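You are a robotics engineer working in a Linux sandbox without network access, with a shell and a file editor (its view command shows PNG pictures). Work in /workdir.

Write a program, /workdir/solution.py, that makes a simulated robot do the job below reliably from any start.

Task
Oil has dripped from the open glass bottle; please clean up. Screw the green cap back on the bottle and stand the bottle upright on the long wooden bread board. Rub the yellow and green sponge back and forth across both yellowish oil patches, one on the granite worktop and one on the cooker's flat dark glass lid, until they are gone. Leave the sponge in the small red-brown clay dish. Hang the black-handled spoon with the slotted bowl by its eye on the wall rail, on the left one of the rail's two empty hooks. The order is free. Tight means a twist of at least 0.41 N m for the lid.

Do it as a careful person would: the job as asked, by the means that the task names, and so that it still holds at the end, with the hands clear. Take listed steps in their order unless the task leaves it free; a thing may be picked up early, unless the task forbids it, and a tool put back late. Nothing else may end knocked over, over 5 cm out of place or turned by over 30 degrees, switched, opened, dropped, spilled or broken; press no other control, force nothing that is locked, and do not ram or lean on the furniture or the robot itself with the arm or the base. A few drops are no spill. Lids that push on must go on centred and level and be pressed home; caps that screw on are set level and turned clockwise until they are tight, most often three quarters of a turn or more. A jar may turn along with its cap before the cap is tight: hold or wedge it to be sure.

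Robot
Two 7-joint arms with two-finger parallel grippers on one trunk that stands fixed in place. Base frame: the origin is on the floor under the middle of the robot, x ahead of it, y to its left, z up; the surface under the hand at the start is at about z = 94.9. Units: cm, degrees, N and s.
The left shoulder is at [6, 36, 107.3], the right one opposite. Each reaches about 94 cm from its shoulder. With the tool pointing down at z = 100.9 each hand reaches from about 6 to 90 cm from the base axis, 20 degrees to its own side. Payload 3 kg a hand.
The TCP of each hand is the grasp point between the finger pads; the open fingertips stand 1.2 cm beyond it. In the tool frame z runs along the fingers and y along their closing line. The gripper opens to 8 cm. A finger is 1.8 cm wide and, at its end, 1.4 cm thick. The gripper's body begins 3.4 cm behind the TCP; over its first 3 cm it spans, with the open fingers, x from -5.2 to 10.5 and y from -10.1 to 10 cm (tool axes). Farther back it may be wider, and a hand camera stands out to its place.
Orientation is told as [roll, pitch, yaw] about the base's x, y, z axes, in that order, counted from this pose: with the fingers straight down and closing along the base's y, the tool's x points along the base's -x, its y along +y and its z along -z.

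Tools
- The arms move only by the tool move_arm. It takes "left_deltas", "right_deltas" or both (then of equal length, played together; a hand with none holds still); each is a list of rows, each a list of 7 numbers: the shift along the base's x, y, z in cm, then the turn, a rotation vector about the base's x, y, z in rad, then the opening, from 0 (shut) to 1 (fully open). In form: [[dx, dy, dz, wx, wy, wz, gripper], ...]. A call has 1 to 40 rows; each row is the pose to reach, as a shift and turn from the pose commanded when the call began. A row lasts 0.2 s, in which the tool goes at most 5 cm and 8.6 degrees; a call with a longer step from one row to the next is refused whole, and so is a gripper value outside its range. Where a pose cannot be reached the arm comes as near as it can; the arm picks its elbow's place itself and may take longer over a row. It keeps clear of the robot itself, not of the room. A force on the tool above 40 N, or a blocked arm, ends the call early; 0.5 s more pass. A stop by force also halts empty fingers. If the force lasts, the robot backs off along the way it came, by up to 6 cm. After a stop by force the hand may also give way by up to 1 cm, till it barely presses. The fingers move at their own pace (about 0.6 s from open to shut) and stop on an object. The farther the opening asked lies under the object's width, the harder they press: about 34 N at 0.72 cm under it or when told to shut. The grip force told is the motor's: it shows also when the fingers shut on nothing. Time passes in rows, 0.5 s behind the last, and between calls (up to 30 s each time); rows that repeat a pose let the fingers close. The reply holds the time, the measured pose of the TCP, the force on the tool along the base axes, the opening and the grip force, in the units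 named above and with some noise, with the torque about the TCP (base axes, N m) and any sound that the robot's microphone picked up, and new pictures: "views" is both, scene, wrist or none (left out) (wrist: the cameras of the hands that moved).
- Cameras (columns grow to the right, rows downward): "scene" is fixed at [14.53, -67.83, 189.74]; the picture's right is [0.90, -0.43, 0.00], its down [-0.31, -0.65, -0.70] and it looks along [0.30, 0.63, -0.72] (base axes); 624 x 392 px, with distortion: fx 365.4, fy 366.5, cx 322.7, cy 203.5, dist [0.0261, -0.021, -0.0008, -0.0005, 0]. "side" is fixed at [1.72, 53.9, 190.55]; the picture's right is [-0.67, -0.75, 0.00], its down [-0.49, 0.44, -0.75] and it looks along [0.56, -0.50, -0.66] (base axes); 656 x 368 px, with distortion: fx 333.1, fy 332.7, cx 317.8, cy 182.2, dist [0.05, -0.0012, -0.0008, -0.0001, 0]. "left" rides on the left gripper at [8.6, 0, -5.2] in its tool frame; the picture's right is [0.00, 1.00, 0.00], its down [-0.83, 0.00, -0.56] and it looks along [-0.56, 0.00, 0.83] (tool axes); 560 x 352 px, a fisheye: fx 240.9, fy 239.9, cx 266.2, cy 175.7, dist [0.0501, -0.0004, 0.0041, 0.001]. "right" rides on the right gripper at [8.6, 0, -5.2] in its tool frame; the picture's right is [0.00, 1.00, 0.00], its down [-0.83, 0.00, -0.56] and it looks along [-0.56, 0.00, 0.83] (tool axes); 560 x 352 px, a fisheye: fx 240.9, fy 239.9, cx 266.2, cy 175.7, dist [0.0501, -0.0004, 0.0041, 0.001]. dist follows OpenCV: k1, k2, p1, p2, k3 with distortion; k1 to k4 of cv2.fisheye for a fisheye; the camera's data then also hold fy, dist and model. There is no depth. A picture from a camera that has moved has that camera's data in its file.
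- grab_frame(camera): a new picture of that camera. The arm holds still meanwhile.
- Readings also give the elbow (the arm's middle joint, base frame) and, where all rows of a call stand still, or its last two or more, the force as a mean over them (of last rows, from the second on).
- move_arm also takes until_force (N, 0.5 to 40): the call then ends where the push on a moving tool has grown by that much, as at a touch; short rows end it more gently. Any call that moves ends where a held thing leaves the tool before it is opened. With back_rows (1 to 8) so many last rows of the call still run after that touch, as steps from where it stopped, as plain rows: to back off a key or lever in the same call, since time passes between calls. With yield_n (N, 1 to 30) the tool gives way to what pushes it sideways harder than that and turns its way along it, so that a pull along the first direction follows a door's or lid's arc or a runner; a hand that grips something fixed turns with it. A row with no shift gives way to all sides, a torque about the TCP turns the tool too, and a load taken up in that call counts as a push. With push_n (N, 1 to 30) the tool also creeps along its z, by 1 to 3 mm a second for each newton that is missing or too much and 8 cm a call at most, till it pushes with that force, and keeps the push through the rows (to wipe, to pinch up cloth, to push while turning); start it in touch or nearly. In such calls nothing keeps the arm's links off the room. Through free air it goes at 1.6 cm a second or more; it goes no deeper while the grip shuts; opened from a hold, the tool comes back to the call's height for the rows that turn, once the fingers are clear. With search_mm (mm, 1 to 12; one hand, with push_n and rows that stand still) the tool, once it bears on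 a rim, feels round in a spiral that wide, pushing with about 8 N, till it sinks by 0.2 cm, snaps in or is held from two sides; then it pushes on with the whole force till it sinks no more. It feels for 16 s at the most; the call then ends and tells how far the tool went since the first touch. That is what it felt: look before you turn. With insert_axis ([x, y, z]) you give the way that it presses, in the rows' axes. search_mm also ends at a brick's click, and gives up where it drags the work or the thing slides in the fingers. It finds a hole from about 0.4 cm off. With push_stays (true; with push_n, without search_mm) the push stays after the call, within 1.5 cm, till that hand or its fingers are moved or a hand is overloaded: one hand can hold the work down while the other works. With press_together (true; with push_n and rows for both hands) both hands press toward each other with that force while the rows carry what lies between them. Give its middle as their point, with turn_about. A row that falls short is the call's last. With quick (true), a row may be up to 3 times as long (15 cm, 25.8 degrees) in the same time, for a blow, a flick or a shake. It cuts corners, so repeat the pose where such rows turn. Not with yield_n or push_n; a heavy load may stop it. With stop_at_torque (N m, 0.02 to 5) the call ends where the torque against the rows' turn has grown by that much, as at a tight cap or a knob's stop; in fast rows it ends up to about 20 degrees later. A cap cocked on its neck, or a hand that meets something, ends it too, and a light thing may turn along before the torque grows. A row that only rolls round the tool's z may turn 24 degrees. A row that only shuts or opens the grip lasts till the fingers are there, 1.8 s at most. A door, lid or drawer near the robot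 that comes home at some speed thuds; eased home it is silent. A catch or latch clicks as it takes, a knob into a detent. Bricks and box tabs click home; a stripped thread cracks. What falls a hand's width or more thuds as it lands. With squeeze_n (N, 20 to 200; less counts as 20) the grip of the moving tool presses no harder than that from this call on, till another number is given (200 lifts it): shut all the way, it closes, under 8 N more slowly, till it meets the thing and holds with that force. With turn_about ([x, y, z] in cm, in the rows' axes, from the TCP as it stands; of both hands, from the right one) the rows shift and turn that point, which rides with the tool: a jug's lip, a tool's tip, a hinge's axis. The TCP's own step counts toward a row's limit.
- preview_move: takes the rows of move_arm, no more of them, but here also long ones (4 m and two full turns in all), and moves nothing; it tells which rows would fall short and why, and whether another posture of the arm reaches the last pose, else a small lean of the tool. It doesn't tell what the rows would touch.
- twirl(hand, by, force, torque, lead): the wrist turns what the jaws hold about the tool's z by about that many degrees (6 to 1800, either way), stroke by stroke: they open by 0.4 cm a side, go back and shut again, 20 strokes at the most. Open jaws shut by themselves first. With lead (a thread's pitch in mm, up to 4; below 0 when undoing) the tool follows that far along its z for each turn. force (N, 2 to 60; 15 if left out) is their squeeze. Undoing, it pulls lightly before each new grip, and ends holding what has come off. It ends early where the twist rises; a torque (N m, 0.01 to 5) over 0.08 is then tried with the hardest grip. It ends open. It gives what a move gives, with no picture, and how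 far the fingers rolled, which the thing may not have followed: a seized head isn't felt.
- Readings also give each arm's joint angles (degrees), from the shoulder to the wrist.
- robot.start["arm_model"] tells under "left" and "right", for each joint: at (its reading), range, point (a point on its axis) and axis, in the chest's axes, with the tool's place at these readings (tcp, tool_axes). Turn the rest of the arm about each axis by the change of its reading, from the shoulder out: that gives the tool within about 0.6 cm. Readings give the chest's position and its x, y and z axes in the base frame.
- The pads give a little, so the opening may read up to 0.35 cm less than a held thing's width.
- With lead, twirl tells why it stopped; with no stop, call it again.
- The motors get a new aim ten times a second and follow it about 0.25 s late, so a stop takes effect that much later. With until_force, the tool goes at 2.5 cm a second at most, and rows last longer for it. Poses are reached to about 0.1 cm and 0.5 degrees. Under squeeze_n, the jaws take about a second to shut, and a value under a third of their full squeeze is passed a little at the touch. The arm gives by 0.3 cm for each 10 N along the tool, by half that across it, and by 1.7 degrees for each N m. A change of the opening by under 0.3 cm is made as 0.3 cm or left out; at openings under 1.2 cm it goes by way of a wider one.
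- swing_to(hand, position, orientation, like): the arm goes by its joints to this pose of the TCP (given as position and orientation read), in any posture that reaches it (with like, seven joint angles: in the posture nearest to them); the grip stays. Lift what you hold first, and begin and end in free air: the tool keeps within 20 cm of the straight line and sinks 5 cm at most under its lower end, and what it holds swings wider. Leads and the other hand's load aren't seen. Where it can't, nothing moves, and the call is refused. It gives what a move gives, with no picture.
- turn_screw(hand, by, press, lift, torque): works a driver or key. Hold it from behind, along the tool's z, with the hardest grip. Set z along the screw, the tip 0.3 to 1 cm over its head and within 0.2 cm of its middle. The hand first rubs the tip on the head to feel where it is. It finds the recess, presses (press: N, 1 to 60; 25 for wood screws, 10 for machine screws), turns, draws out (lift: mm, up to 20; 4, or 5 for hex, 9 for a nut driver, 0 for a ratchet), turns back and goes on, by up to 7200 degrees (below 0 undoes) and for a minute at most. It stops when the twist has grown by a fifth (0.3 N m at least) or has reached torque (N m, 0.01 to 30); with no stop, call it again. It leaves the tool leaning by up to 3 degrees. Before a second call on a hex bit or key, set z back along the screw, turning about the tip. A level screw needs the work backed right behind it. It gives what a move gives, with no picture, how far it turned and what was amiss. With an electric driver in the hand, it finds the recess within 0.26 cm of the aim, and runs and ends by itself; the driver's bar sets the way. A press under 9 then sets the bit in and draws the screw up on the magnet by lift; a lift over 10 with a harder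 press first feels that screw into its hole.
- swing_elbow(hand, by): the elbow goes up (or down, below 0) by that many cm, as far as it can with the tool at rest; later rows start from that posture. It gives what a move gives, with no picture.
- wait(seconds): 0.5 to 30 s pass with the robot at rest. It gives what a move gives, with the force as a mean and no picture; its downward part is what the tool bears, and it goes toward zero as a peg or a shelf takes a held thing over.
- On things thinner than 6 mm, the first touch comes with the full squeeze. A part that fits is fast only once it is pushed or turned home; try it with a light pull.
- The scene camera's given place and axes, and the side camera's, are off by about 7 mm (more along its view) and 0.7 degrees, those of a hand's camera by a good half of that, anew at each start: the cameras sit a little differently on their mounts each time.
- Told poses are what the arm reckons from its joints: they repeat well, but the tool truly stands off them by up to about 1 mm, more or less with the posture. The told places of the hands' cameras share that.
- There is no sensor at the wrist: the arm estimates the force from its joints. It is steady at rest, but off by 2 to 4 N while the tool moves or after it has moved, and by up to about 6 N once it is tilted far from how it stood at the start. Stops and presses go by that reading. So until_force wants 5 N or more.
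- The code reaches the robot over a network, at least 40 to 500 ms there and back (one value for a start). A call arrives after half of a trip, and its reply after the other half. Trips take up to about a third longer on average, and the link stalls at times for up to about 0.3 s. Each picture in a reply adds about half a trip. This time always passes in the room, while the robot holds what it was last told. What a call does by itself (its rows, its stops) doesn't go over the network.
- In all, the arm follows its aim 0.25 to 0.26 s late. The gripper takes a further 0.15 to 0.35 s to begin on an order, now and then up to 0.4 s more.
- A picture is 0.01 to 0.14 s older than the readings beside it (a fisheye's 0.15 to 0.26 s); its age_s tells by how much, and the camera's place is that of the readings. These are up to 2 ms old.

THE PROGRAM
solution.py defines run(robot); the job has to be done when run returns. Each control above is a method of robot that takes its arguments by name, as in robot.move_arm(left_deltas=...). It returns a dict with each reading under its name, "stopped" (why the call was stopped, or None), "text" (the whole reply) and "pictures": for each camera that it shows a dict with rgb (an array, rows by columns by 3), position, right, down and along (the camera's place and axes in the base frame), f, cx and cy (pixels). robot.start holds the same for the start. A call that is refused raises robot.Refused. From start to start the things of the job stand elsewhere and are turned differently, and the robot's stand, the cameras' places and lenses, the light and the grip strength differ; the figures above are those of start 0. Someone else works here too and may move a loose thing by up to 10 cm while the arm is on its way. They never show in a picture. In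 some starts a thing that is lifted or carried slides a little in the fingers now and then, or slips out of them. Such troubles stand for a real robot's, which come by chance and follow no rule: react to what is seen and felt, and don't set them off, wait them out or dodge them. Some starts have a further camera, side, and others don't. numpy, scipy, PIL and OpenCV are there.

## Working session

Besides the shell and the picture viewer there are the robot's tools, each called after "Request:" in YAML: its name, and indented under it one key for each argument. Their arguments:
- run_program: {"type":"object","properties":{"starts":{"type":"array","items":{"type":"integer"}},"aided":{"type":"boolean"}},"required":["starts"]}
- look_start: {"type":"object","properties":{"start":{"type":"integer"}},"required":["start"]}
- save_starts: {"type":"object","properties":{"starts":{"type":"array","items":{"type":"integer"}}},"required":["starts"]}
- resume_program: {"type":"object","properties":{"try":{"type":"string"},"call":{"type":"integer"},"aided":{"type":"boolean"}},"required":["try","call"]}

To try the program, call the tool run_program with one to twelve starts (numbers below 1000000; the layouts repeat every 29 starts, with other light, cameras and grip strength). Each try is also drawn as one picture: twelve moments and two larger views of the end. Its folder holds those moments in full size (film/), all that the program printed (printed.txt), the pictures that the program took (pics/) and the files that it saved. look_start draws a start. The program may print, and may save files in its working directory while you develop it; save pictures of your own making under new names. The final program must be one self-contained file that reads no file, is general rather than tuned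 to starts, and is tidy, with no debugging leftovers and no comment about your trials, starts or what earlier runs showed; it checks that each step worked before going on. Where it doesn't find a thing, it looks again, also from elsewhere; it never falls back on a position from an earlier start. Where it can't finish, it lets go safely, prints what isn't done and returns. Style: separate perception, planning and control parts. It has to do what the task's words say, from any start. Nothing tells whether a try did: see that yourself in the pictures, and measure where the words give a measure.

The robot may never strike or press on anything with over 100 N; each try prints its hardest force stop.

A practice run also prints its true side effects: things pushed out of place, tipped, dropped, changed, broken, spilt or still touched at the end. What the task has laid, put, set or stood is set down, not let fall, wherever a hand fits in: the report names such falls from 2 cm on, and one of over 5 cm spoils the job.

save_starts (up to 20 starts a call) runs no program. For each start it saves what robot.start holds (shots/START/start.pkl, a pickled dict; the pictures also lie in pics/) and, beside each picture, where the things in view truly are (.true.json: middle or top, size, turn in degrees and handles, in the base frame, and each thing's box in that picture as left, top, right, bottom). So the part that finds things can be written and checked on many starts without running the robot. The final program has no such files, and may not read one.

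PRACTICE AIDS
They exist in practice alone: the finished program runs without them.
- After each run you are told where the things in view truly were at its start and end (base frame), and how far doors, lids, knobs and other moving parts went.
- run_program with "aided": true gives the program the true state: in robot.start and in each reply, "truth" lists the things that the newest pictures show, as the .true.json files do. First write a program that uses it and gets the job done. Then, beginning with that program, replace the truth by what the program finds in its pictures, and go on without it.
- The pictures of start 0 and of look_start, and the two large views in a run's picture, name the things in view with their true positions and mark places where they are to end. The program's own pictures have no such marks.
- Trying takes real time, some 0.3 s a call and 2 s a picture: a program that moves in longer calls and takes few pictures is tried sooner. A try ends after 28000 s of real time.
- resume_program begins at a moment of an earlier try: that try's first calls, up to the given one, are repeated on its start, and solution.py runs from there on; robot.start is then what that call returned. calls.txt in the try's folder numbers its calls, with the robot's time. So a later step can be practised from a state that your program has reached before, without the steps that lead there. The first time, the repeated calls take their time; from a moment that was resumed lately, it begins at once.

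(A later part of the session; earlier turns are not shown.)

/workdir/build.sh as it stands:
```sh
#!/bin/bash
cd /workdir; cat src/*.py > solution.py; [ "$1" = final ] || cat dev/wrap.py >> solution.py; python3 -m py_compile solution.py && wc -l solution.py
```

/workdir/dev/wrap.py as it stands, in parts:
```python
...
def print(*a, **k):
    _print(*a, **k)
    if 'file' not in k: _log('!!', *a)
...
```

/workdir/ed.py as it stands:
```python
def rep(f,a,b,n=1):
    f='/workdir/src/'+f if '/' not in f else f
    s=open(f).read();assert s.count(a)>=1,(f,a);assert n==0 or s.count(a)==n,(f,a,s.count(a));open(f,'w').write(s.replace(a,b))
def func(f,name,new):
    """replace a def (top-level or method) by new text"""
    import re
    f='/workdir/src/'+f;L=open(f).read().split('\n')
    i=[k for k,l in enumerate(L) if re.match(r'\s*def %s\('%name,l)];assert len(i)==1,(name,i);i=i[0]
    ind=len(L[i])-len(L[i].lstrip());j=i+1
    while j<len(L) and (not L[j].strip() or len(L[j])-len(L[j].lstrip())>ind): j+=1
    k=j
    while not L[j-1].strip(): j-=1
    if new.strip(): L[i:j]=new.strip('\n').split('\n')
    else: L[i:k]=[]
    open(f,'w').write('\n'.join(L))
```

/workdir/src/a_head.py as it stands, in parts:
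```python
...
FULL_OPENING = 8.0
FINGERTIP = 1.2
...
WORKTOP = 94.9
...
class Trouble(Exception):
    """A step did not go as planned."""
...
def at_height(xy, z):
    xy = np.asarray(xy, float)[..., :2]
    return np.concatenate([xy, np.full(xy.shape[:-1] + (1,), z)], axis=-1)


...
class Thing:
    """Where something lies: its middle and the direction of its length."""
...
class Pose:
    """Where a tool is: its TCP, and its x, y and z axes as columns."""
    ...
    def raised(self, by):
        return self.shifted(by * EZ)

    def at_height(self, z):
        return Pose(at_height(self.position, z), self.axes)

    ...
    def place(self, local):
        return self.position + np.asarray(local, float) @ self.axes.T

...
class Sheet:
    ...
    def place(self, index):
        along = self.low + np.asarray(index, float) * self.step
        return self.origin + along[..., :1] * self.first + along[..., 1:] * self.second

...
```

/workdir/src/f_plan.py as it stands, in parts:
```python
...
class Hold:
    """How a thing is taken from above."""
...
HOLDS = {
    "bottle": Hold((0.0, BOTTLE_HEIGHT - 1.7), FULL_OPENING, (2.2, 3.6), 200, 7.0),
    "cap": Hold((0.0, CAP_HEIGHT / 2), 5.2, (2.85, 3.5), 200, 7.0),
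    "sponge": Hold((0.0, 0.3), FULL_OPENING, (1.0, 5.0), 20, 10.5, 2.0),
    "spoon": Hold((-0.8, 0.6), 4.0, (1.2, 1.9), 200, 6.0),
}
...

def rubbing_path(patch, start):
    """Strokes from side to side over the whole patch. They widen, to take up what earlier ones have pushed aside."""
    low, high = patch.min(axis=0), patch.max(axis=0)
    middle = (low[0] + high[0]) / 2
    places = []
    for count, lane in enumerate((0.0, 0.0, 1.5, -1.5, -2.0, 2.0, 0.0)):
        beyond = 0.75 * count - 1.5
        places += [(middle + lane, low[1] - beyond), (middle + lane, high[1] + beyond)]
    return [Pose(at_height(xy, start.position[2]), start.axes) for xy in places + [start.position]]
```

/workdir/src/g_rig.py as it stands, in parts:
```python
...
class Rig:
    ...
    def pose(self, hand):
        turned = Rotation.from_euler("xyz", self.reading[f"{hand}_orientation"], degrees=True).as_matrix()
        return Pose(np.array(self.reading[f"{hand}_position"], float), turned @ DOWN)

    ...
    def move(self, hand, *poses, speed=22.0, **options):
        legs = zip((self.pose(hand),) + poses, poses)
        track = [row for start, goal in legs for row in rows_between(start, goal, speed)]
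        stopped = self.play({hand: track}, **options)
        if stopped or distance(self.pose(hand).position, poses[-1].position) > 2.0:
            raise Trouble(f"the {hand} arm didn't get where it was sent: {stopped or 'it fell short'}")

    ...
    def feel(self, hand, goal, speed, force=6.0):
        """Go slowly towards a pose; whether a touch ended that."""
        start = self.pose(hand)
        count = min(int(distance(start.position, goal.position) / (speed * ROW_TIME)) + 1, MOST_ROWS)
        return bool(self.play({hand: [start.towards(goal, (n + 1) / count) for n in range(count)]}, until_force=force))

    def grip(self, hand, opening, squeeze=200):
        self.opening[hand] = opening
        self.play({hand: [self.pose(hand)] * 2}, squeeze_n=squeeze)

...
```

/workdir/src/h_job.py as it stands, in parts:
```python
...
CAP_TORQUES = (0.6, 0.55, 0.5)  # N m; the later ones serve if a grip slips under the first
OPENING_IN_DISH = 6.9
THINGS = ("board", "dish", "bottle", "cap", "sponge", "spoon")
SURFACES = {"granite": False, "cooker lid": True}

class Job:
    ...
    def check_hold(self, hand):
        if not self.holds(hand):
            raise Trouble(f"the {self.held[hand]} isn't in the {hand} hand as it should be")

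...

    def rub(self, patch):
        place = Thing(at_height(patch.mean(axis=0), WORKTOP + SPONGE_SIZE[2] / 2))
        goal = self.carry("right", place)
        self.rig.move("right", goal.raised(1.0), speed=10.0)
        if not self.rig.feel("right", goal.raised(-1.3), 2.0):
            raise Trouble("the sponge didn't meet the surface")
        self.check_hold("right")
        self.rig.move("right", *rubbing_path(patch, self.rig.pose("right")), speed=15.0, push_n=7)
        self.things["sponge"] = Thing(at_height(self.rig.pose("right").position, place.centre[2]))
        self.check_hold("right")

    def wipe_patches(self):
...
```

```bash
cd /workdir; for n in 274631 787529; do echo == $n; grep -E "rub/|take/grip|find_sponge|find_patch" runs/015_start$n/log.txt | sed -E 's/, /,/g; s/ q \[[^]]*\]//; s/stopped in row ([0-9]+) \([a-z]+ hand\): the force on the tool (changed|passed).*/\2 \1/; s/wipe_patches\///' | grep -v carry | cut -c1-150 | head -32; done; echo; for d in runs/015_* runs/014_*; do echo $d $(grep -E "rub/move" $d/log.txt | awk '{print $7}' | tr -d ']' | tr '\n' ' ') w $(grep -E "rub/feel" $d/log.txt | head -1 | sed -E 's/.* w ([0-9.]+ [0-9.]+).*/\1/'); done
```

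```text
== 274631
    = find_sponge (([ 32.18,-23.82, 96.5 ]),60.9)  0.4s
    = find_patch (([40.08,-9.84,94.9 ]),([6.75,8.25,0.  ]))  0.3s
    = find_patch (([ 49.86,-46.85, 94.9 ]),([6.5,8.5,0. ]))  0.3s
22 t50.8 cap_bottle/stand_bottle_on_board/fetch/take/grip R [45.45,-23.58,117.98] [0.0,-0.3,15.1] F [1.6,-0.7,-0.6] M [0.05,0.12,0.0] w 2.71 29.3  
35 t75.1 cap_bottle/fetch/take/grip R [52.06,-14.87,96.48] [0.1,0.0,15.0] F [0.7,-0.4,-0.5] M [0.1,0.19,0.14] w 3.14 28.9  
    = find_sponge (([ 32.31,-23.98, 96.5 ]),60.1)  0.1s
64 t186.7 fetch/take/grip L [32.32,-23.97,96.84] [0.0,0.2,-120.1] F [-0.3,1.1,0.8] M [-0.18,-0.04,-0.02] w 2.54 16.0  
    = find_sponge (([ 38.99,-20.92, 96.5 ]),-0.4)  0.1s
75 t219.3 fetch/take/grip R [39.04,-20.89,96.76] [0.5,0.0,-0.6] F [2.9,-0.1,-1.5] M [0.11,0.25,-0.02] w 2.57 14.8  
77 t224.5 rub/move R [49.84,-46.87,97.81] [0.1,-0.2,0.2] F [0.6,-0.6,-0.7] M [0.08,-0.07,-0.01] w 2.57 15.4  
78 t226.4 rub/feel R [49.88,-46.89,96.34] [0.1,-0.2,0.2] F [0.0,-0.9,1.9] M [0.22,-0.07,0.09] w 2.57 16.1 changed 6
79 t235.1 rub/move R [48.24,-42.74,96.03] [0.3,0.1,0.3] F [0.6,3.4,8.7] M [0.25,0.09,0.01] w 2.57 15.8  
80 t243.7 rub/move R [49.75,-40.38,95.92] [0.2,0.1,0.3] F [-0.2,2.5,6.1] M [0.17,0.04,-0.01] w 2.57 15.8  
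81 t245.2 rub/move R [49.94,-46.79,95.89] [0.2,0.1,0.3] F [0.1,3.5,7.6] M [0.13,0.05,0.03] w 2.57 15.7  
83 t251.2 rub/move R [40.07,-9.92,97.82] [0.0,0.1,0.0] F [0.9,-0.2,0.2] M [0.12,0.07,-0.06] w 2.57 16.0  
84 t253.1 rub/feel R [40.13,-9.79,96.31] [0.0,0.1,0.0] F [0.3,-0.7,1.6] M [0.14,0.0,0.01] w 2.57 15.0 changed 6
85 t256.8 rub/move R [39.91,-11.88,96.19] [0.0,0.0,-0.4] F [-0.8,0.6,1.5] M [0.13,-0.08,-0.07] w 2.57 15.9 passed 15
    = find_sponge (([ 39.05,-20.97, 96.5 ]),-0.7)  0.3s
    = find_sponge (([ 38.99,-20.98, 96.5 ]),-0.4)  0.1s
110 t313.2 fetch/take/grip R [38.98,-20.99,96.82] [0.1,0.0,-0.1] F [0.9,-2.0,0.9] M [0.36,0.09,0.02] w 2.57 15.5  
112 t318.4 rub/move R [49.92,-46.84,97.8] [0.1,0.0,-0.1] F [1.7,-1.6,-2.7] M [0.04,0.13,-0.03] w 2.57 15.3  
113 t320.3 rub/feel R [49.91,-46.85,96.4] [0.1,0.0,-0.1] F [0.9,-0.9,0.1] M [0.09,-0.06,-0.03] w 2.57 15.4 changed 6
114 t328.9 rub/move R [48.18,-42.73,96.13] [0.0,-0.3,0.0] F [0.7,3.2,7.5] M [0.2,0.04,0.0] w 2.57 15.4  
115 t337.6 rub/move R [49.72,-40.44,96.07] [0.0,-0.2,0.0] F [-0.2,2.1,6.8] M [0.23,0.13,0.1] w 2.57 16.1  
116 t339.1 rub/move R [49.89,-46.71,96.06] [0.0,-0.2,0.0] F [-1.6,3.5,7.4] M [0.07,-0.15,-0.02] w 2.57 16.1  
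118 t345.1 rub/move R [40.15,-9.87,97.83] [0.0,0.1,-0.2] F [0.3,-0.5,-1.9] M [0.05,0.05,0.07] w 2.57 15.6  
119 t346.8 rub/feel R [40.14,-9.77,96.59] [0.0,0.1,-0.2] F [1.4,-0.5,0.8] M [0.11,0.16,0.09] w 2.57 15.8 changed 5
120 t355.6 rub/move R [38.3,-5.81,96.24] [-0.1,-0.1,-0.1] F [1.6,2.1,4.9] M [0.2,0.25,0.04] w 2.57 14.6  
121 t364.1 rub/move R [39.8,-3.76,96.19] [-0.6,0.0,-0.4] F [2.4,-0.6,2.5] M [0.09,0.35,0.03] w 2.38 18.5 passed 40
    = find_sponge (([ 39.18,-20.94, 96.5 ]),-0.3)  0.4s
    = find_sponge (([ 39.11,-20.9 , 96.5 ]),-1.2)  0.1s
144 t418.4 fetch/take/grip R [39.13,-20.8,96.84] [0.3,0.1,-1.3] F [0.9,1.0,1.2] M [-0.14,0.03,0.03] w 2.61 14.7  
== 787529
    = find_sponge (([ 47.34,-22.92, 96.5 ]),-65.5)  0.4s
    = find_patch (([45.04,-9.69,94.9 ]),([ 9.5,10.5, 0. ]))  0.4s
    = find_patch (([ 54.85,-46.95, 94.9 ]),([6.5 ,8.25,0.  ]))  0.4s
22 t49.3 cap_bottle/stand_bottle_on_board/fetch/take/grip R [51.81,7.82,117.88] [0.0,-0.3,30.1] F [-0.6,-1.8,-3.0] M [0.18,-0.08,0.02] w 2.67 37.7  
35 t73.6 cap_bottle/fetch/take/grip R [57.1,-14.92,96.53] [-0.1,0.0,15.0] F [-0.8,1.6,-2.3] M [-0.03,0.02,0.01] w 3.14 37.6  
    = find_sponge (([ 47.27,-22.84, 96.5 ]),-65.8)  0.1s
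63 t172.0 fetch/take/grip R [47.25,-22.84,96.81] [-0.3,0.2,-65.8] F [-4.3,0.5,0.4] M [-0.01,-0.55,0.09] w 2.75 13.6  
65 t176.8 rub/move R [54.83,-46.96,97.8] [0.1,0.0,-0.1] F [-1.5,-0.3,-1.4] M [0.07,-0.03,0.07] w 2.43 16.9  
66 t178.6 rub/feel R [54.9,-46.95,96.41] [0.1,0.0,-0.1] F [-0.9,1.0,-2.3] M [-0.11,0.05,0.11] w 2.43 17.3 changed 6
67 t187.2 rub/move R [53.28,-42.97,96.1] [0.1,-0.1,0.1] F [-0.6,5.4,6.1] M [-0.07,-0.04,-0.03] w 2.43 17.2  
68 t195.9 rub/move R [54.84,-40.68,95.99] [0.1,0.0,0.1] F [0.8,1.8,5.1] M [0.01,0.11,0.13] w 2.43 17.0  
69 t197.3 rub/move R [54.97,-46.8,95.97] [0.1,0.0,0.1] F [-3.9,5.3,8.8] M [0.02,-0.35,-0.02] w 2.45 17.8  
71 t203.1 rub/move R [45.14,-9.71,97.76] [0.0,0.2,0.1] F [0.0,0.9,-2.2] M [-0.11,-0.21,0.01] w 2.43 16.9  
72 t204.9 rub/feel R [45.06,-9.69,96.44] [-0.3,-0.2,0.1] F [-1.5,-0.4,-0.5] M [0.09,-0.29,0.02] w 2.43 17.0 changed 6
73 t209.9 rub/move R [45.7,-8.9,96.19] [0.2,-0.5,-0.3] F [-2.4,-0.5,2.0] M [-0.22,-0.26,-0.11] w 2.4 18.2 passed 23
    = find_sponge (([ 45.09,-20.94, 96.5 ]),0.6)  0.3s
    = find_sponge (([ 45.04,-20.89, 96.5 ]),-0.1)  0.1s
98 t264.2 fetch/take/grip R [45.03,-20.95,96.84] [0.3,0.0,-0.1] F [-1.7,-0.6,-1.3] M [0.08,-0.11,0.16] w 2.75 13.4  
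100 t269.1 rub/move R [54.85,-46.85,97.78] [0.0,-0.2,0.3] F [-2.8,0.5,-0.1] M [-0.1,-0.42,0.07] w 2.43 17.3  
101 t270.9 rub/feel R [54.87,-46.93,96.43] [0.0,-0.2,0.4] F [-0.9,0.7,1.1] M [-0.13,-0.17,0.06] w 2.43 17.2 changed 6
102 t279.5 rub/move R [53.26,-42.96,96.2] [0.1,-0.1,0.1] F [-1.9,4.0,7.3] M [-0.06,-0.23,0.0] w 2.43 17.6  
103 t288.1 rub/move R [54.78,-40.54,96.1] [0.1,-0.1,0.1] F [-1.3,3.0,6.2] M [0.21,-0.19,0.17] w 2.45 17.1  
104 t289.4 rub/move R [54.92,-46.73,96.09] [0.1,-0.1,0.1] F [0.1,4.9,7.0] M [-0.11,0.17,0.1] w 2.45 17.7  
106 t295.8 rub/move R [45.04,-9.72,97.87] [-0.2,0.0,-0.1] F [-1.2,0.2,-1.0] M [0.05,-0.28,0.07] w 2.38 17.4  
107 t297.5 rub/feel R [45.13,-9.67,96.65] [-0.2,0.0,-0.1] F [-1.4,-0.8,-0.5] M [0.03,-0.36,0.11] w 2.4 17.8 changed 6
108 t306.1 rub/move R [43.5,-6.43,96.27] [-0.2,-0.2,-0.1] F [-2.6,-6.8,7.8] M [0.08,-0.31,0.1] w 2.42 19.1  
109 t315.2 rub/move R [45.01,-14.91,96.14] [0.0,-0.3,0.0] F [-2.6,-5.3,9.8] M [-0.12,-0.19,0.18] w 2.32 19.3  
110 t316.2 rub/move R [45.01,-14.07,96.24] [0.0,-0.2,0.1] F [-4.5,-0.4,3.6] M [0.2,-0.39,0.14] w 2.34 18.9 passed 2
    = find_sponge (([ 45.12,-21.02, 96.5 ]),-0.1)  0.3s
    = find_sponge (([ 45.09,-20.93, 96.5 ]),-1.0)  0.1s
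135 t369.9 fetch/take/grip R [45.15,-20.95,96.81] [0.0,-0.1,-1.0] F [-1.0,1.5,1.3] M [-0.22,-0.2,0.15] w 2.75 13.4  
137 t374.7 rub/move R [54.87,-46.91,97.81] [-0.2,-0.1,0.3] F [-2.1,-0.8,-0.8] M [0.07,-0.26,0.1] w 2.43 16.9  

runs/015_start274631 97.81 96.03 95.92 95.89 97.82 96.19 97.8 96.13 96.07 96.06 97.83 96.24 96.19 97.83 96.18 96.08 96.07 97.82 96.21 96.16 97.78 96.12 96.05 96.08 97.79 96.21 96.19 97.82 96.02 95.85 95.83 97.8 96.22 97.84 96.15 96.02 96.01 97.79 96.24 97.89 96.09 95.96 95.95 97.85 96.23 w 2.57 16.1
runs/015_start372595 97.85 96.22 96.13 96.14 97.72 96.4 96.34 96.35 w 2.47 16.4
runs/015_start535592 97.78 96.24 96.26 96.24 97.89 96.51 96.52 96.47 w 2.42 17.4
runs/015_start59475 97.77 96.28 96.28 96.25 97.84 96.56 96.52 96.52 w 2.42 17.1
runs/015_start623819 97.79 96.22 96.19 96.15 97.78 96.34 96.2 96.19 w 2.43 17.5
runs/015_start651502 97.86 96.26 96.26 96.26 97.82 96.55 96.48 96.47 w 2.4 17.9
runs/015_start688002 97.79 96.3 96.3 96.33 97.85 96.59 96.57 96.59 w 2.46 17.0
runs/015_start734985 97.81 96.33 96.25 96.29 97.8 96.52 96.45 96.47 w 2.44 17.7
runs/015_start736776 97.73 96.26 96.19 96.2 97.75 96.46 96.39 96.37 w 2.48 16.2
runs/015_start787529 97.8 96.1 95.99 95.97 97.76 96.19 97.78 96.2 96.1 96.09 97.87 96.27 96.14 96.24 97.81 96.12 96.04 96.05 97.82 96.15 96.21 97.85 96.15 96.09 96.05 97.79 96.21 96.23 97.81 96.2 96.11 96.14 97.84 96.29 96.16 96.27 97.76 96.07 95.96 95.94 97.79 96.21 97.81 96.11 96.03 96.03 97.79 96.15 96.2 w 2.43 17.3
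runs/015_start830471 97.81 96.26 96.23 96.24 97.84 96.51 96.44 96.46 w 2.48 16.2
runs/015_start831553 97.79 96.25 96.21 96.21 97.75 96.41 96.39 96.36 w 2.41 17.6
runs/014_start22122 97.82 96.24 96.23 96.23 97.8 96.48 96.45 96.42 w 2.42 17.3
runs/014_start22298 97.88 96.26 96.24 96.25 97.84 96.47 96.45 96.41 w 2.42 16.9
```

```bash
cd /workdir && cat dev/t_sponge.py; cat runs/013_*/printed.txt | cut -c1-220 | head -60; for d in runs/012_* runs/010_*; do echo $d $(grep -E "rub/(move|feel)" $d/log.txt | head -10 | awk '{print $7}' | tr -d ']' | tr '\n' ' ') w $(grep -E "rub/feel" $d/log.txt | head -1 | sed -E 's/.* w ([0-9.]+ [0-9.]+).*/\1/'); done
```

```text
def run(robot):
    j = Job(_Proxy(robot)); r = j.rig; h = 'left'
    def sp():
        r.look(h); t = [t for t in r.reading['truth'] if t['name'] == 'sponge'][0]; return np.array(t['centre'], float)
    for off, sq in ((0.9, 20), (0.4, 20), (0.4, 200), (0.05, 20), (1.4, 20)):
        c = sp(); g = Pose(at_height(c, 96.5 + off), DOWN)
        r.opening[h] = 8.0
        r.move(h, g.raised(6), g.raised(3)); r.feel(h, g, 2.5, force=9); r.grip(h, 0.0, sq)
        out = [(r.width(h), r.reading['left_force'][2])]
        for k in range(5):
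            try: r.move(h, r.pose(h).at_height(g.position[2] + 4), Pose(np.array([39, -18 + 30 * (k % 2 == 0), g.position[2] + 4]), DOWN), speed=14)
            except Trouble as e: out.append(str(e)[-60:])
            d = sp() - r.pose(h).position; out.append((r.width(h), round(float(d[1]), 1), round(float(d[2]), 2)))
        _print(off, sq, r.reading['left_grasp_force'], out)
        r.move(h, r.pose(h).raised(-2)); r.feel(h, r.pose(h).raised(-3), 1.5); z = r.pose(h).position[2]
        r.play({h: [r.pose(h)] * 6}, push_n=7); _print('   touch', z, 'pressed', r.pose(h).position[2])
        r.grip(h, 8.0); r.move(h, r.pose(h).raised(10))
0.9 20 17.2 [(2.78, 5.6), (2.2, -0.0, -1.62), (2.2, -0.0, -1.51), (2.2, -0.0, -1.59), (2.2, -0.1, -1.53), (2.2, 0.0, -1.56)]
   touch 97.82 pressed 97.66
0.4 20 17.6 [(2.78, 2.4), (2.42, -0.1, -0.5), (2.42, 0.0, -0.43), (2.42, -0.1, -0.43), (2.42, -0.1, -0.41), (2.42, -0.0, -0.41)]
   touch 96.78 pressed 96.69
0.4 200 39.8 [(1.64, 2.2), (1.64, -0.0, -0.33), (1.64, -0.1, -0.33), (1.64, 0.0, -0.35), (1.64, 0.0, -0.33), (1.64, -0.0, -0.37)]
   touch 96.75 pressed 96.67
0.05 20 17.0 [(2.84, 3.8), (2.4, -0.0, 0.09), (2.4, -0.1, 0.04), (2.4, -0.0, 0.04), (2.4, -0.0, 0.08), (2.4, 0.0, 0.06)]
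   touch 96.46 pressed 96.41
1.4 20 0.0 [(2.34, 7.4), 'ng left the tool; the commanded pose is now the measured one', (0.0, 1.8, -5.2), (0.0, 31.8, -5.39), (0.0, 1.8, -5.41), (0.0, 31.8, -5.37), (0.0, 1.8, -5.42)]
   touch 98.89 pressed 98.84
runs/012_start20362 98.64 98.75 98.64 97.04 96.99 98.43 97.56 97.02 96.99 96.98 w 2.45 18.1
runs/012_start20714 98.38 97.35 96.72 96.73 96.76 98.43 97.67 97.08 97.1 97.1 w 2.35 17.7
runs/012_start20890 98.46 97.46 96.86 96.87 96.85 98.45 97.81 97.19 97.18 97.19 w 2.33 18.3
runs/012_start20978 98.42 97.22 96.75 96.77 96.76 98.37 97.52 97.08 97.08 97.07 w 2.35 18.4
runs/012_start21066 98.44 97.53 96.93 96.94 96.98 98.43 97.92 97.28 97.22 97.23 w 2.34 16.6
runs/012_start21154 98.44 97.42 96.84 96.82 96.84 98.43 97.61 97.14 97.19 97.2 w 2.52 15.5
runs/012_start21242 98.69 98.75 98.65 96.96 96.95 98.42 97.37 96.86 96.85 96.88 w 2.61 15.6
runs/012_start21330 98.47 97.37 96.87 96.94 96.96 98.42 97.64 97.27 97.25 97.25 w 2.52 14.9
runs/012_start21594 98.43 97.46 96.8 96.81 96.82 98.39 97.6 97.14 97.18 97.22 w 2.44 16.4
runs/012_start21858 98.49 97.39 96.77 96.78 96.79 98.41 97.53 97.13 97.11 97.1 w 2.3 18.3
runs/012_start22122 98.4 97.62 96.87 96.91 96.91 98.38 97.74 97.24 97.21 97.21 w 2.26 17.7
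runs/012_start22298 98.72 98.88 98.95 97.54 97.33 98.38 97.78 97.27 97.27 97.26 w 2.27 19.3
runs/010_start10007 98.4 97.41 96.7 96.66 96.71 98.37 97.75 97.04 97.05 97.06 w 2.33 17.7
runs/010_start10016 98.38 97.51 96.93 96.96 96.96 98.41 97.69 97.26 97.25 97.22 w 2.29 19.2
runs/010_start10025 98.4 97.73 97.21 97.21 97.22 98.41 97.47 97.09 97.12 97.09 w 2.18 19.2
runs/010_start10032 98.42 97.52 96.84 96.83 96.81 98.46 97.9 97.17 97.13 97.15 w 2.39 16.8
```

```bash
cd /workdir && python3 - <<'EOF'
from ed import *
rep('src/f_plan.py','"sponge": Hold((0.0, 0.3),','"sponge": Hold((0.0, 0.5),')
s=open('src/f_plan.py').read()
i=s.index('def rubbing_path')
s=s[:i]+'''def rubbing_strokes(patch):
    """The ends of strokes to and fro over the whole patch. They widen, to take up what earlier ones pushed aside."""
    low, high = patch.min(axis=0), patch.max(axis=0)
    middle = (low + high) / 2
    strokes = []
    for count, lane in enumerate((0.0, 0.0, 1.5, -1.5, -2.0, 2.0, 0.0)):
        beyond = 0.75 * count - 1.5
        strokes.append([(middle[0] + lane, low[1] - beyond), (middle[0] + lane, high[1] + beyond)])
    strokes[-1].append(middle)
    return strokes


'''
open('src/f_plan.py','w').write(s)
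rep('src/h_job.py','''        if not self.rig.feel("right", goal.raised(-1.3), 2.0):
            raise Trouble("the sponge didn't meet the surface")
        self.check_hold("right")
        self.rig.move("right", *rubbing_path(patch, self.rig.pose("right")), speed=15.0, push_n=7)
        self.things["sponge"] = Thing(at_height(self.rig.pose("right").position, place.centre[2]))
        self.check_hold("right")
''','''        if not self.rig.feel("right", goal.raised(-1.3), 1.0):
            raise Trouble("the sponge didn't meet the surface")
        self.check_hold("right")
        for ends in rubbing_strokes(patch):
            self.keep_fingertips_clear()
            z = self.rig.pose("right").position[2]
            self.rig.move("right", *(Pose(at_height(end, z), goal.axes) for end in ends), speed=15.0, push_n=7)
            self.things["sponge"] = Thing(at_height(ends[-1], place.centre[2]))
            self.check_hold("right")
''')
rep('src/h_job.py','''    def rub(self, patch):
''','''    def keep_fingertips_clear(self):
        """Rubbing works the sponge up between the fingers: grip it anew before they reach the surface."""
        tool = self.rig.pose("right")
        if tool.position[2] < LOWEST_RUBBING_LEVEL:
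            self.rig.grip("right", FULL_OPENING)
            self.rig.move("right", tool.at_height(LOWEST_RUBBING_LEVEL + 0.5), speed=5.0)
            self.rig.grip("right", 0.0, HOLDS["sponge"].squeeze)
            self.check_hold("right")

    def rub(self, patch):
''')
rep('src/h_job.py','''OPENING_IN_DISH = 6.9
''','''OPENING_IN_DISH = 6.9
LOWEST_RUBBING_LEVEL = WORKTOP + FINGERTIP + 0.3
''')
EOF
grep -n "rubbing_" src/*.py fake.py fuzz.py dev/*.py; ./build.sh
```

```text
src/f_plan.py:303:def rubbing_strokes(patch):
src/h_job.py:326:        for ends in rubbing_strokes(patch):
1701 solution.py
```

Request:
run_program:
  starts: [274631,787529]
  aided: true

```text
start 274631: the program ran to its end; ended at 465 s after 173 calls; force stops 0; side effects: none; picture: runs/016_start274631/film.png
truly, at the start (base frame, cm): screw-top oil bottle middle [45.3, -23.7, 107.3], turned -69.0 degrees; long bread board middle [70.0, -8.5, 95.7], turned -89.0 degrees; sponge middle [32.2, -24.0, 96.5]; small clay dish middle [56.8, 33.9, 96.8], turned 143.0 degrees; slotted spoon middle [66.6, 18.2, 95.7], turned -90.0 degrees; tool rail hook 6 top [84.8, -13.0, 137.1], turned -90.0 degrees
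truly, at the end (base frame, cm): screw-top oil bottle middle [70.2, 3.1, 108.9], turned -67.0 degrees; long bread board middle [70.0, -8.5, 95.7], turned -89.0 degrees; sponge middle [56.8, 34.1, 97.3]; small clay dish middle [56.8, 33.9, 96.8], turned 143.0 degrees; slotted spoon middle [84.8, -13.1, 120.7], turned 100.0 degrees; tool rail hook 6 top [84.8, -13.0, 137.1], turned -90.0 degrees; oven dial middle [26.8, -44.0, 83.2], turned to 0.0 degrees (shut 0.0, open 240.0); cooker glass lid middle [49.1, -77.5, 94.0], turned to -0.0 degrees (shut 0.0, open 90.0); coffee cup middle [69.2, 53.6, 119.6], turned 71.0 degrees; serving spoon middle [85.0, -24.5, 119.6], turned -90.0 degrees; microwave time dial middle [62.1, 71.2, 111.9], turned to -0.0 degrees (shut 0.0, open 330.0); coffee cup middle [69.2, 56.9, 105.1], turned 7.0 degrees; coffee cup middle [71.5, 59.8, 117.2], turned -58.0 degrees; microwave stop button middle [60.2, 72.6, 105.4], slid to -0.0 (shut 0.0, open 0.3); coffee cup middle [75.9, 53.4, 117.5], turned -164.0 degrees; coffee cup middle [73.2, 52.5, 104.9], turned 137.0 degrees
truly, parts that move: microwave time dial turns from 0 (shut) to 330 (open) degrees: -0 at the start, -0 to -0 on the way, -0 at the end; microwave stop button slides from 0 (shut) to 3 (open) mm: -0 at the start, -0 to -0 on the way, -0 at the end; top green drawer slides from 0 (shut) to 390 (open) mm: 0 at the start, 0 to 0 on the way, 0 at the end; oven dial turns from 0 (shut) to 240 (open) degrees: 0 at the start, 0 to 0 on the way, 0 at the end; cooker glass lid turns from 0 (shut) to 90 (open) degrees: -0 at the start, -0 to -0 on the way, -0 at the end; microwave start button slides from 0 (shut) to 3 (open) mm: -0 at the start, -0 to -0 on the way, -0 at the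 end; front left burner knob turns from 0 (shut) to 180 (open) degrees: 0 at the start, 0 to 0 on the way, 0 at the end; back left burner knob turns from 0 (shut) to 180 (open) degrees: 0 at the start, 0 to 0 on the way, 0 at the end
[]

start 787529: the program ran to its end; ended at 831 s after 319 calls; force stops 2, the hardest at 40 N; side effects: none; picture: runs/016_start787529/film.png
truly, at the start (base frame, cm): screw-top oil bottle middle [51.7, 7.6, 107.3], turned -109.0 degrees; long bread board middle [75.0, -8.5, 95.7], turned -89.0 degrees; sponge middle [47.3, -22.9, 96.5]; small clay dish middle [48.3, 41.8, 96.8], turned 156.0 degrees; slotted spoon middle [71.6, 18.2, 95.7], turned -90.0 degrees; tool rail hook 6 top [89.8, -13.0, 137.1], turned -90.0 degrees
truly, at the end (base frame, cm): screw-top oil bottle middle [74.8, 3.3, 108.9], turned -121.0 degrees; long bread board middle [75.0, -8.5, 95.7], turned -89.0 degrees; sponge middle [48.3, 41.9, 97.3]; small clay dish middle [48.3, 41.8, 96.8], turned 156.0 degrees; slotted spoon middle [90.2, -13.0, 120.7], turned 100.0 degrees; tool rail hook 6 top [89.8, -13.0, 137.1], turned -90.0 degrees; oven dial middle [31.8, -44.0, 83.2], turned to 0.0 degrees (shut 0.0, open 240.0); cooker glass lid middle [54.2, -77.5, 94.0], turned to -0.0 degrees (shut 0.0, open 90.0); front left burner knob middle [31.8, -57.3, 83.2], turned to 0.0 degrees (shut 0.0, open 180.0); back left burner knob middle [31.8, -64.5, 83.2], turned to 0.0 degrees (shut 0.0, open 180.0); serving spoon middle [90.1, -24.5, 119.6], turned -90.0 degrees; coffee cup middle [74.2, 53.6, 119.6], turned 71.0 degrees; middle burner knob middle [31.8, -71.8, 83.2], turned to 0.0 degrees (shut 0.0, open 180.0)
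truly, parts that move: top green drawer slides from 0 (shut) to 390 (open) mm: 0 at the start, 0 to 0 on the way, 0 at the end; cooker glass lid turns from 0 (shut) to 90 (open) degrees: -0 at the start, -0 to -0 on the way, -0 at the end; microwave time dial turns from 0 (shut) to 330 (open) degrees: -0 at the start, -0 to -0 on the way, -0 at the end; microwave stop button slides from 0 (shut) to 3 (open) mm: -0 at the start, -0 to -0 on the way, -0 at the end; microwave start button slides from 0 (shut) to 3 (open) mm: -0 at the start, -0 to -0 on the way, -0 at the end; oven dial turns from 0 (shut) to 240 (open) degrees: 0 at the start, 0 to 0 on the way, 0 at the end; front left burner knob turns from 0 (shut) to 180 (open) degrees: 0 at the start, 0 to 0 on the way, 0 at the end; back left burner knob turns from 0 (shut) to 180 (open) degrees: 0 at the start, 0 to 0 on the way, 0 at the end
Trouble: the right arm didn't get where it was sent: stopped in row 11 (right hand): the force on the tool passed its limit at 40 N (the readings are from after the stop); the commanded pose is now the measured one.
Trouble: the right arm didn't get where it was sent: stopped in row 20 (right hand): the force on the tool passed its limit at 40 N (the readings are from after the stop); the commanded pose is now the measured one.
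[]
```

```bash
cd /workdir; cat > rb.py <<'EOF'
import sys,re
for d in sys.argv[1:]:
    out=[]
    for l in open(d+'/log.txt'):
        m=re.match(r'(\d+) t\S+ (\S+) R (\[.*?\]) (\[.*?\]) F (\[.*?\]).* w (\S+) (\S+) q \[.*?\] (.*)',l)
        if m and ('rub/' in m[2] or m[2].startswith('wipe') and m[2].endswith('take/grip')):
            k=m[2].split('/')[-2:];p=eval(m[3]);F=eval(m[5])
            tag={'take/grip':'\n G','carry/move':'\n  C','rub/move':'','rub/feel':'T','keep_fingertips_clear/grip':'g','keep_fingertips_clear/move':'u'}.get('/'.join(k),'?')
            out.append('%s%.2f/%.0f%s'%(tag,p[2]-96,F[2],'!STOP(%s %.1f,%.1f)'%(m[1],p[0],p[1]) if 'passed' in m[8] else ''));z=p[2];on=True
        elif l[0].isdigit(): on=False
        elif 'T sponge' in l and out and on and '-t' in __import__('os').environ.get('O',''): out.append('(o%.1f)'%(z-float(re.findall(r'[-\d.]+',l)[2])))
        elif 'oil_left' in l: out.append('\n   oil '+l.split()[2][:4])
    print(d,' '.join(out))
EOF
O=-t python3 rb.py runs/016_*
```

```text
runs/016_start274631 
 G1.15/-0 
  C4.51/0 (o0.8) 2.01/-2 (o0.7) T0.71/1 (o0.4) 0.46/8 (o0.3) 0.45/8 (o0.2) 0.42/7 (o0.2) 0.40/7 (o0.2) 0.38/9 (o0.2) g0.61/-1 u0.33/-1 g0.32/-1 (o0.0) 0.01/9 (o-0.3) g0.12/0 u0.37/-2 g0.40/-2 (o0.1) 0.06/7 (o-0.2) 
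  C4.20/-2 (o0.1) 1.96/-1 (o0.2) T0.55/2 (o-0.0) 0.37/8 (o-0.1) g0.53/0 u0.51/1 g0.48/0 (o-0.2) 0.27/7 (o-0.3) g0.35/-1 u0.46/-1 g0.49/-1 (o-0.3) 0.22/8 (o-0.4) g0.26/-0 u0.52/-1 g0.56/-1 (o-0.2) 0.26/8 (o-0.3) g0.21/-1 u0.59/-2 g0.54/-1 0.31/6 (o-0.3) g0.33/-1 u0.55/-1 g0.53/-0 0.24/8 (o-0.4) g0.27/-1 u0.46/-1 g0.50/-1 (o-0.4) 0.14/8 (o-0.5) 
   oil 0.27 
   oil 0.08
runs/016_start787529 
 G0.97/-2 
  C4.59/-0 (o0.5) 2.02/0 (o0.5) T0.58/1 (o0.3) 0.40/7 (o0.1) 0.35/6 (o0.0) g0.52/-2 u0.39/-2 g0.41/-2 (o0.1) 0.13/6 (o-0.2) g0.23/-1 u0.44/-1 g0.45/-1 (o0.2) 0.13/7 (o-0.2) g0.21/-2 u0.42/-3 g0.44/-3 (o0.1) 0.11/5 (o-0.2) g0.24/-2 u0.37/-2 g0.36/-2 (o-0.0) 0.03/7 (o-0.3) g0.10/-3 u0.43/-1 g0.41/-1 (o0.1) 0.01/6 (o-0.3) 
  C4.15/-2 (o-0.0) 1.99/-1 (o-0.1) T0.48/1 (o-0.1) 0.29/6 (o-0.3) g0.31/-3 u0.53/-4 g0.52/-2 (o-0.3) 0.25/6 (o-0.5) g0.29/-2 (o-0.2) u0.43/-1 g0.43/-4 (o-0.5) 0.23/5 (o-0.5) g0.25/-1 (o-0.2) u0.56/-1 g0.49/-2 (o-0.3) 0.22/9 (o-0.5) g0.26/-1 (o-0.2) u0.55/-2 g0.48/-2 (o-0.2) 0.25/7 (o-0.5) g0.34/-1 (o-0.2) u0.43/-2 g0.40/-0 (o-0.4) 0.20/6 (o-0.5) g0.23/-1 (o-0.3) u0.41/-2 g0.41/-2 (o-0.4) 0.16/-1!STOP(117 45.1,-16.3) (o-0.5) 
 G1.03/1 
  C4.56/-2 (o0.7) 2.05/-1 (o0.6) T0.63/0 (o0.3) 0.41/9 (o0.2) 0.37/6 (o0.2) g0.60/-2 u0.30/-1 g0.25/-2 (o-0.0) 0.02/6 (o-0.3) g0.10/-2 u0.36/-2 g0.34/-2 (o0.0) 0.07/6 (o-0.2) g0.16/-2 u0.36/-3 g0.36/-1 (o0.1) 0.08/8 (o-0.2) g0.19/-0 u0.32/-4 g0.37/-3 (o-0.0) 0.05/8 (o-0.2) g0.10/-0 u0.37/-0 g0.36/-0 (o0.1) 0.11/7 (o-0.2) 
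  C4.11/-3 (o0.0) 2.05/-1 (o0.0) T0.48/2 (o-0.1) 0.35/5 (o-0.2) g0.41/-3 u0.49/-2 g0.46/-2 (o-0.3) 0.22/8 (o-0.5) g0.26/-1 (o-0.2) u0.48/-2 g0.50/-2 (o-0.3) 0.24/7 (o-0.5) g0.27/-3 (o-0.2) u0.50/-0 g0.49/-0 (o-0.4) 0.25/8 (o-0.5) g0.27/-3 (o-0.2) u0.49/-3 g0.48/-2 (o-0.3) 0.22/7 (o-0.5) g0.24/-2 (o-0.3) u0.48/-3 g0.48/-2 (o-0.3) 0.22/8 (o-0.5) g0.25/-1 (o-0.2) u0.39/-2 g0.35/-2 (o-0.5) 0.16/-2!STOP(197 45.1,-3.1) (o-0.6) 
 G1.07/-0 
  C4.50/-1 (o0.6) 2.01/-0 (o0.6) T0.58/1 (o0.3) 0.39/6 (o0.2) g0.57/-2 u0.37/0 g0.35/0 (o0.0) 0.09/6 (o-0.2) g0.17/-1 u0.43/-2 g0.43/-2 (o0.1) 0.13/4 (o-0.2) g0.17/-4 u0.42/-4 g0.42/-4 (o0.1) 0.12/5 (o-0.2) g0.22/-2 u0.38/-3 g0.36/-3 (o0.1) 0.08/5 (o-0.2) g0.18/0 u0.37/-2 g0.32/-2 (o0.0) 0.02/6 (o-0.3) g0.10/-0 u0.37/-5 g0.33/-5 (o0.0) -0.06/6 (o-0.4) 
  C4.20/-2 (o-0.2) 2.04/-1 (o-0.3) T0.27/-1 (o-0.3) g0.23/-1 u0.91/-2 g0.94/-2 0.60/6 (o0.1) 0.58/7 (o0.1) 0.53/8 (o0.0) 0.55/9 (o0.0) 0.54/8 (o0.0) 0.48/5 (o-0.0) 0.45/9 (o-0.0) 
   oil 0.11 
   oil 0.12
```

```bash
cd /workdir && python3 - <<'EOF'
from ed import *
rep('src/f_plan.py','"sponge": Hold((0.0, 0.5),','"sponge": Hold((0.0, 0.4),')
rep('src/h_job.py','''            self.rig.move("right", tool.at_height(LOWEST_RUBBING_LEVEL + 0.5), speed=5.0)
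''','''            self.rig.move("right", tool.raised(2.0), speed=6.0)
            self.rig.move("right", tool.at_height(LOWEST_RUBBING_LEVEL + 0.55), speed=4.0)
''')
rep('src/h_job.py','FINGERTIP + 0.3\n','FINGERTIP + 0.4\n')
EOF
./build.sh
```

```text
1702 solution.py
```

Request:
run_program:
  starts: [787529,274631,22122]
  aided: true

```text
start 787529: the program ran to its end; ended at 368 s after 142 calls; force stops 0; side effects: none; picture: runs/017_start787529/film.png
truly, at the start (base frame, cm): screw-top oil bottle middle [51.7, 7.6, 107.3], turned -109.0 degrees; long bread board middle [75.0, -8.5, 95.7], turned -89.0 degrees; sponge middle [47.3, -22.9, 96.5]; small clay dish middle [48.3, 41.8, 96.8], turned 156.0 degrees; slotted spoon middle [71.6, 18.2, 95.7], turned -90.0 degrees; tool rail hook 6 top [89.8, -13.0, 137.1], turned -90.0 degrees
truly, at the end (base frame, cm): screw-top oil bottle middle [74.8, 3.0, 108.9], turned -121.0 degrees; long bread board middle [75.0, -8.5, 95.7], turned -89.0 degrees; sponge middle [48.3, 41.9, 97.3]; small clay dish middle [48.3, 41.8, 96.8], turned 156.0 degrees; slotted spoon middle [90.2, -12.9, 120.7], turned 100.0 degrees; tool rail hook 6 top [89.8, -13.0, 137.1], turned -90.0 degrees; oven dial middle [31.8, -44.0, 83.2], turned to 0.0 degrees (shut 0.0, open 240.0); cooker glass lid middle [54.2, -77.5, 94.0], turned to -0.0 degrees (shut 0.0, open 90.0); front left burner knob middle [31.8, -57.3, 83.2], turned to 0.0 degrees (shut 0.0, open 180.0); back left burner knob middle [31.8, -64.5, 83.2], turned to 0.0 degrees (shut 0.0, open 180.0); serving spoon middle [90.1, -24.5, 119.6], turned -90.0 degrees; coffee cup middle [74.2, 53.6, 119.6], turned 71.0 degrees; middle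 burner knob middle [31.8, -71.8, 83.2], turned to 0.0 degrees (shut 0.0, open 180.0)
truly, parts that move: top green drawer slides from 0 (shut) to 390 (open) mm: 0 at the start, 0 to 0 on the way, 0 at the end; cooker glass lid turns from 0 (shut) to 90 (open) degrees: -0 at the start, -0 to -0 on the way, -0 at the end; oven dial turns from 0 (shut) to 240 (open) degrees: 0 at the start, 0 to 0 on the way, 0 at the end; front left burner knob turns from 0 (shut) to 180 (open) degrees: 0 at the start, 0 to 0 on the way, 0 at the end; microwave time dial turns from 0 (shut) to 330 (open) degrees: -0 at the start, -0 to -0 on the way, -0 at the end; microwave stop button slides from 0 (shut) to 3 (open) mm: -0 at the start, -0 to -0 on the way, -0 at the end; microwave start button slides from 0 (shut) to 3 (open) mm: -0 at the start, -0 to -0 on the way, -0 at the end; back left burner knob turns from 0 (shut) to 180 (open) degrees: 0 at the start, 0 to 0 on the way, 0 at the end
[]

start 274631: the program ran to its end; ended at 419 s after 154 calls; force stops 0; side effects: none; picture: runs/017_start274631/film.png
truly, at the start (base frame, cm): screw-top oil bottle middle [45.3, -23.7, 107.3], turned -69.0 degrees; long bread board middle [70.0, -8.5, 95.7], turned -89.0 degrees; sponge middle [32.2, -24.0, 96.5]; small clay dish middle [56.8, 33.9, 96.8], turned 143.0 degrees; slotted spoon middle [66.6, 18.2, 95.7], turned -90.0 degrees; tool rail hook 6 top [84.8, -13.0, 137.1], turned -90.0 degrees
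truly, at the end (base frame, cm): screw-top oil bottle middle [70.0, 3.2, 108.9], turned -72.0 degrees; long bread board middle [70.0, -8.5, 95.7], turned -89.0 degrees; sponge middle [56.8, 34.1, 97.3]; small clay dish middle [56.8, 33.9, 96.8], turned 143.0 degrees; slotted spoon middle [85.0, -12.8, 120.7], turned 100.0 degrees; tool rail hook 6 top [84.8, -13.0, 137.1], turned -90.0 degrees; oven dial middle [26.8, -44.0, 83.2], turned to 0.0 degrees (shut 0.0, open 240.0); coffee cup middle [69.2, 53.6, 119.6], turned 71.0 degrees; cooker glass lid middle [49.1, -77.5, 94.0], turned to -0.0 degrees (shut 0.0, open 90.0); serving spoon middle [85.0, -24.5, 119.6], turned -90.0 degrees; microwave time dial middle [62.1, 71.2, 111.9], turned to -0.0 degrees (shut 0.0, open 330.0); coffee cup middle [69.2, 56.9, 105.1], turned 7.0 degrees; coffee cup middle [71.5, 59.8, 117.2], turned -58.0 degrees; microwave stop button middle [60.2, 72.6, 105.4], slid to -0.0 (shut 0.0, open 0.3); coffee cup middle [75.9, 53.4, 117.5], turned -164.0 degrees; coffee cup middle [73.2, 52.5, 104.9], turned 137.0 degrees
truly, parts that move: microwave time dial turns from 0 (shut) to 330 (open) degrees: -0 at the start, -0 to -0 on the way, -0 at the end; microwave stop button slides from 0 (shut) to 3 (open) mm: -0 at the start, -0 to -0 on the way, -0 at the end; top green drawer slides from 0 (shut) to 390 (open) mm: 0 at the start, 0 to 0 on the way, 0 at the end; oven dial turns from 0 (shut) to 240 (open) degrees: 0 at the start, 0 to 0 on the way, 0 at the end; cooker glass lid turns from 0 (shut) to 90 (open) degrees: -0 at the start, -0 to -0 on the way, -0 at the end; microwave start button slides from 0 (shut) to 3 (open) mm: -0 at the start, -0 to -0 on the way, -0 at the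 end; front left burner knob turns from 0 (shut) to 180 (open) degrees: 0 at the start, 0 to 0 on the way, 0 at the end; back left burner knob turns from 0 (shut) to 180 (open) degrees: 0 at the start, 0 to 0 on the way, 0 at the end
[]

start 22122: the program ran to its end; ended at 411 s after 155 calls; force stops 0; side effects: none; picture: runs/017_start22122/film.png
truly, at the start (base frame, cm): screw-top oil bottle middle [37.8, 9.2, 107.3], turned -127.0 degrees; long bread board middle [65.8, -10.6, 95.7], turned -89.0 degrees; sponge middle [31.3, -26.2, 96.5]; small clay dish middle [58.0, 34.9, 96.8], turned 106.0 degrees; slotted spoon middle [66.6, 18.0, 95.7], turned -90.0 degrees; tool rail hook 6 top [84.8, -13.0, 137.1], turned -90.0 degrees
truly, at the end (base frame, cm): screw-top oil bottle middle [62.9, -2.9, 108.9], turned -161.0 degrees; long bread board middle [65.8, -10.6, 95.7], turned -89.0 degrees; sponge middle [58.0, 35.0, 97.3]; small clay dish middle [58.0, 34.9, 96.8], turned 106.0 degrees; slotted spoon middle [85.1, -13.0, 120.6], turned 88.0 degrees; tool rail hook 6 top [84.8, -13.0, 137.1], turned -90.0 degrees; coffee cup middle [69.2, 53.6, 119.6], turned 71.0 degrees; cooker glass lid middle [49.2, -77.5, 94.0], turned to -0.0 degrees (shut 0.0, open 90.0); front left burner knob middle [26.8, -57.3, 83.2], turned to 0.0 degrees (shut 0.0, open 180.0); back left burner knob middle [26.8, -64.5, 83.2], turned to 0.0 degrees (shut 0.0, open 180.0); serving spoon middle [85.1, -24.5, 119.6], turned -90.0 degrees; microwave time dial middle [62.1, 71.3, 111.9], turned to -0.0 degrees (shut 0.0, open 330.0); coffee cup middle [69.1, 56.9, 105.1], turned 7.0 degrees; coffee cup middle [71.4, 59.8, 117.2], turned -58.0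 degrees; microwave stop button middle [60.2, 72.6, 105.4], slid to -0.0 (shut 0.0, open 0.3); coffee cup middle [75.9, 53.4, 117.5], turned -164.0 degrees
truly, parts that move: microwave time dial turns from 0 (shut) to 330 (open) degrees: -0 at the start, -0 to -0 on the way, -0 at the end; microwave stop button slides from 0 (shut) to 3 (open) mm: -0 at the start, -0 to -0 on the way, -0 at the end; microwave start button slides from 0 (shut) to 3 (open) mm: -0 at the start, -0 to -0 on the way, -0 at the end; top green drawer slides from 0 (shut) to 390 (open) mm: 0 at the start, 0 to 0 on the way, 0 at the end; cooker glass lid turns from 0 (shut) to 90 (open) degrees: -0 at the start, -0 to -0 on the way, -0 at the end; front left burner knob turns from 0 (shut) to 180 (open) degrees: 0 at the start, 0 to 0 on the way, 0 at the end; oven dial turns from 0 (shut) to 240 (open) degrees: 0 at the start, 0 to 0 on the way, 0 at the end; back left burner knob turns from 0 (shut) to 180 (open) degrees: 0 at the start, 0 to 0 on the way, 0 at the end
[]
```

```bash
cd /workdir; O=-t python3 rb.py runs/017_*
```

```text
runs/017_start22122 
 G0.90/0 
  C4.42/-0 (o0.3) 1.94/1 (o0.3) T0.45/2 (o0.2) g0.41/-0 u2.38/-2 u1.15/1 g1.22/3 0.94/7 (o0.7) 0.90/7 (o0.7) 0.90/7 (o0.7) 0.89/7 (o0.7) 0.91/7 (o0.7) 0.92/7 (o0.7) 0.91/6 (o0.7) 
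  C4.20/-0 (o1.4) 1.96/4 (o1.3) T1.45/4 1.27/8 (o0.8) 1.23/6 (o0.7) 1.20/6 (o0.7) 1.22/7 (o0.7) 1.24/7 (o0.7) 1.19/8 (o0.7) 1.25/7 (o0.8) 
   oil 0.26 
   oil 0.06
runs/017_start274631 
 G0.96/0 
  C4.49/-1 (o0.4) 1.88/0 (o0.4) T0.44/2 (o0.1) g0.44/-0 u2.43/-2 u1.02/-1 g1.11/2 0.75/6 (o0.5) 0.59/8 (o0.4) 0.61/7 (o0.4) 0.61/8 (o0.4) 0.58/8 (o0.4) 0.67/8 (o0.5) 0.63/7 (o0.4) 
  C4.14/-1 (o1.2) 1.92/-1 (o1.1) T1.35/2 (o0.8) 1.04/7 (o0.5) 0.96/7 (o0.5) 0.94/7 (o0.4) 0.97/6 (o0.5) 0.97/6 (o0.5) 0.96/8 (o0.5) 1.01/6 (o0.5) 
   oil 0.20 
   oil 0.06
runs/017_start787529 
 G0.91/-1 
  C4.48/-0 (o0.3) 1.88/2 (o0.3) T0.41/2 (o0.1) g0.35/-1 u2.35/-4 u1.09/-0 g1.18/1 0.80/6 (o0.6) 0.73/8 (o0.5) 0.73/7 (o0.5) 0.75/8 (o0.5) 0.75/7 (o0.5) 0.71/8 (o0.5) 0.74/4 (o0.5) 
  C4.08/-1 (o1.4) 1.95/0 (o1.2) T1.48/3 (o0.9) 1.10/5 (o0.6) 1.06/8 (o0.6) 1.03/8 (o0.5) 1.04/7 (o0.5) 1.00/7 (o0.5) 1.02/9 (o0.5) 0.98/7 (o0.5) 
   oil 0.17 
   oil 0.09
```

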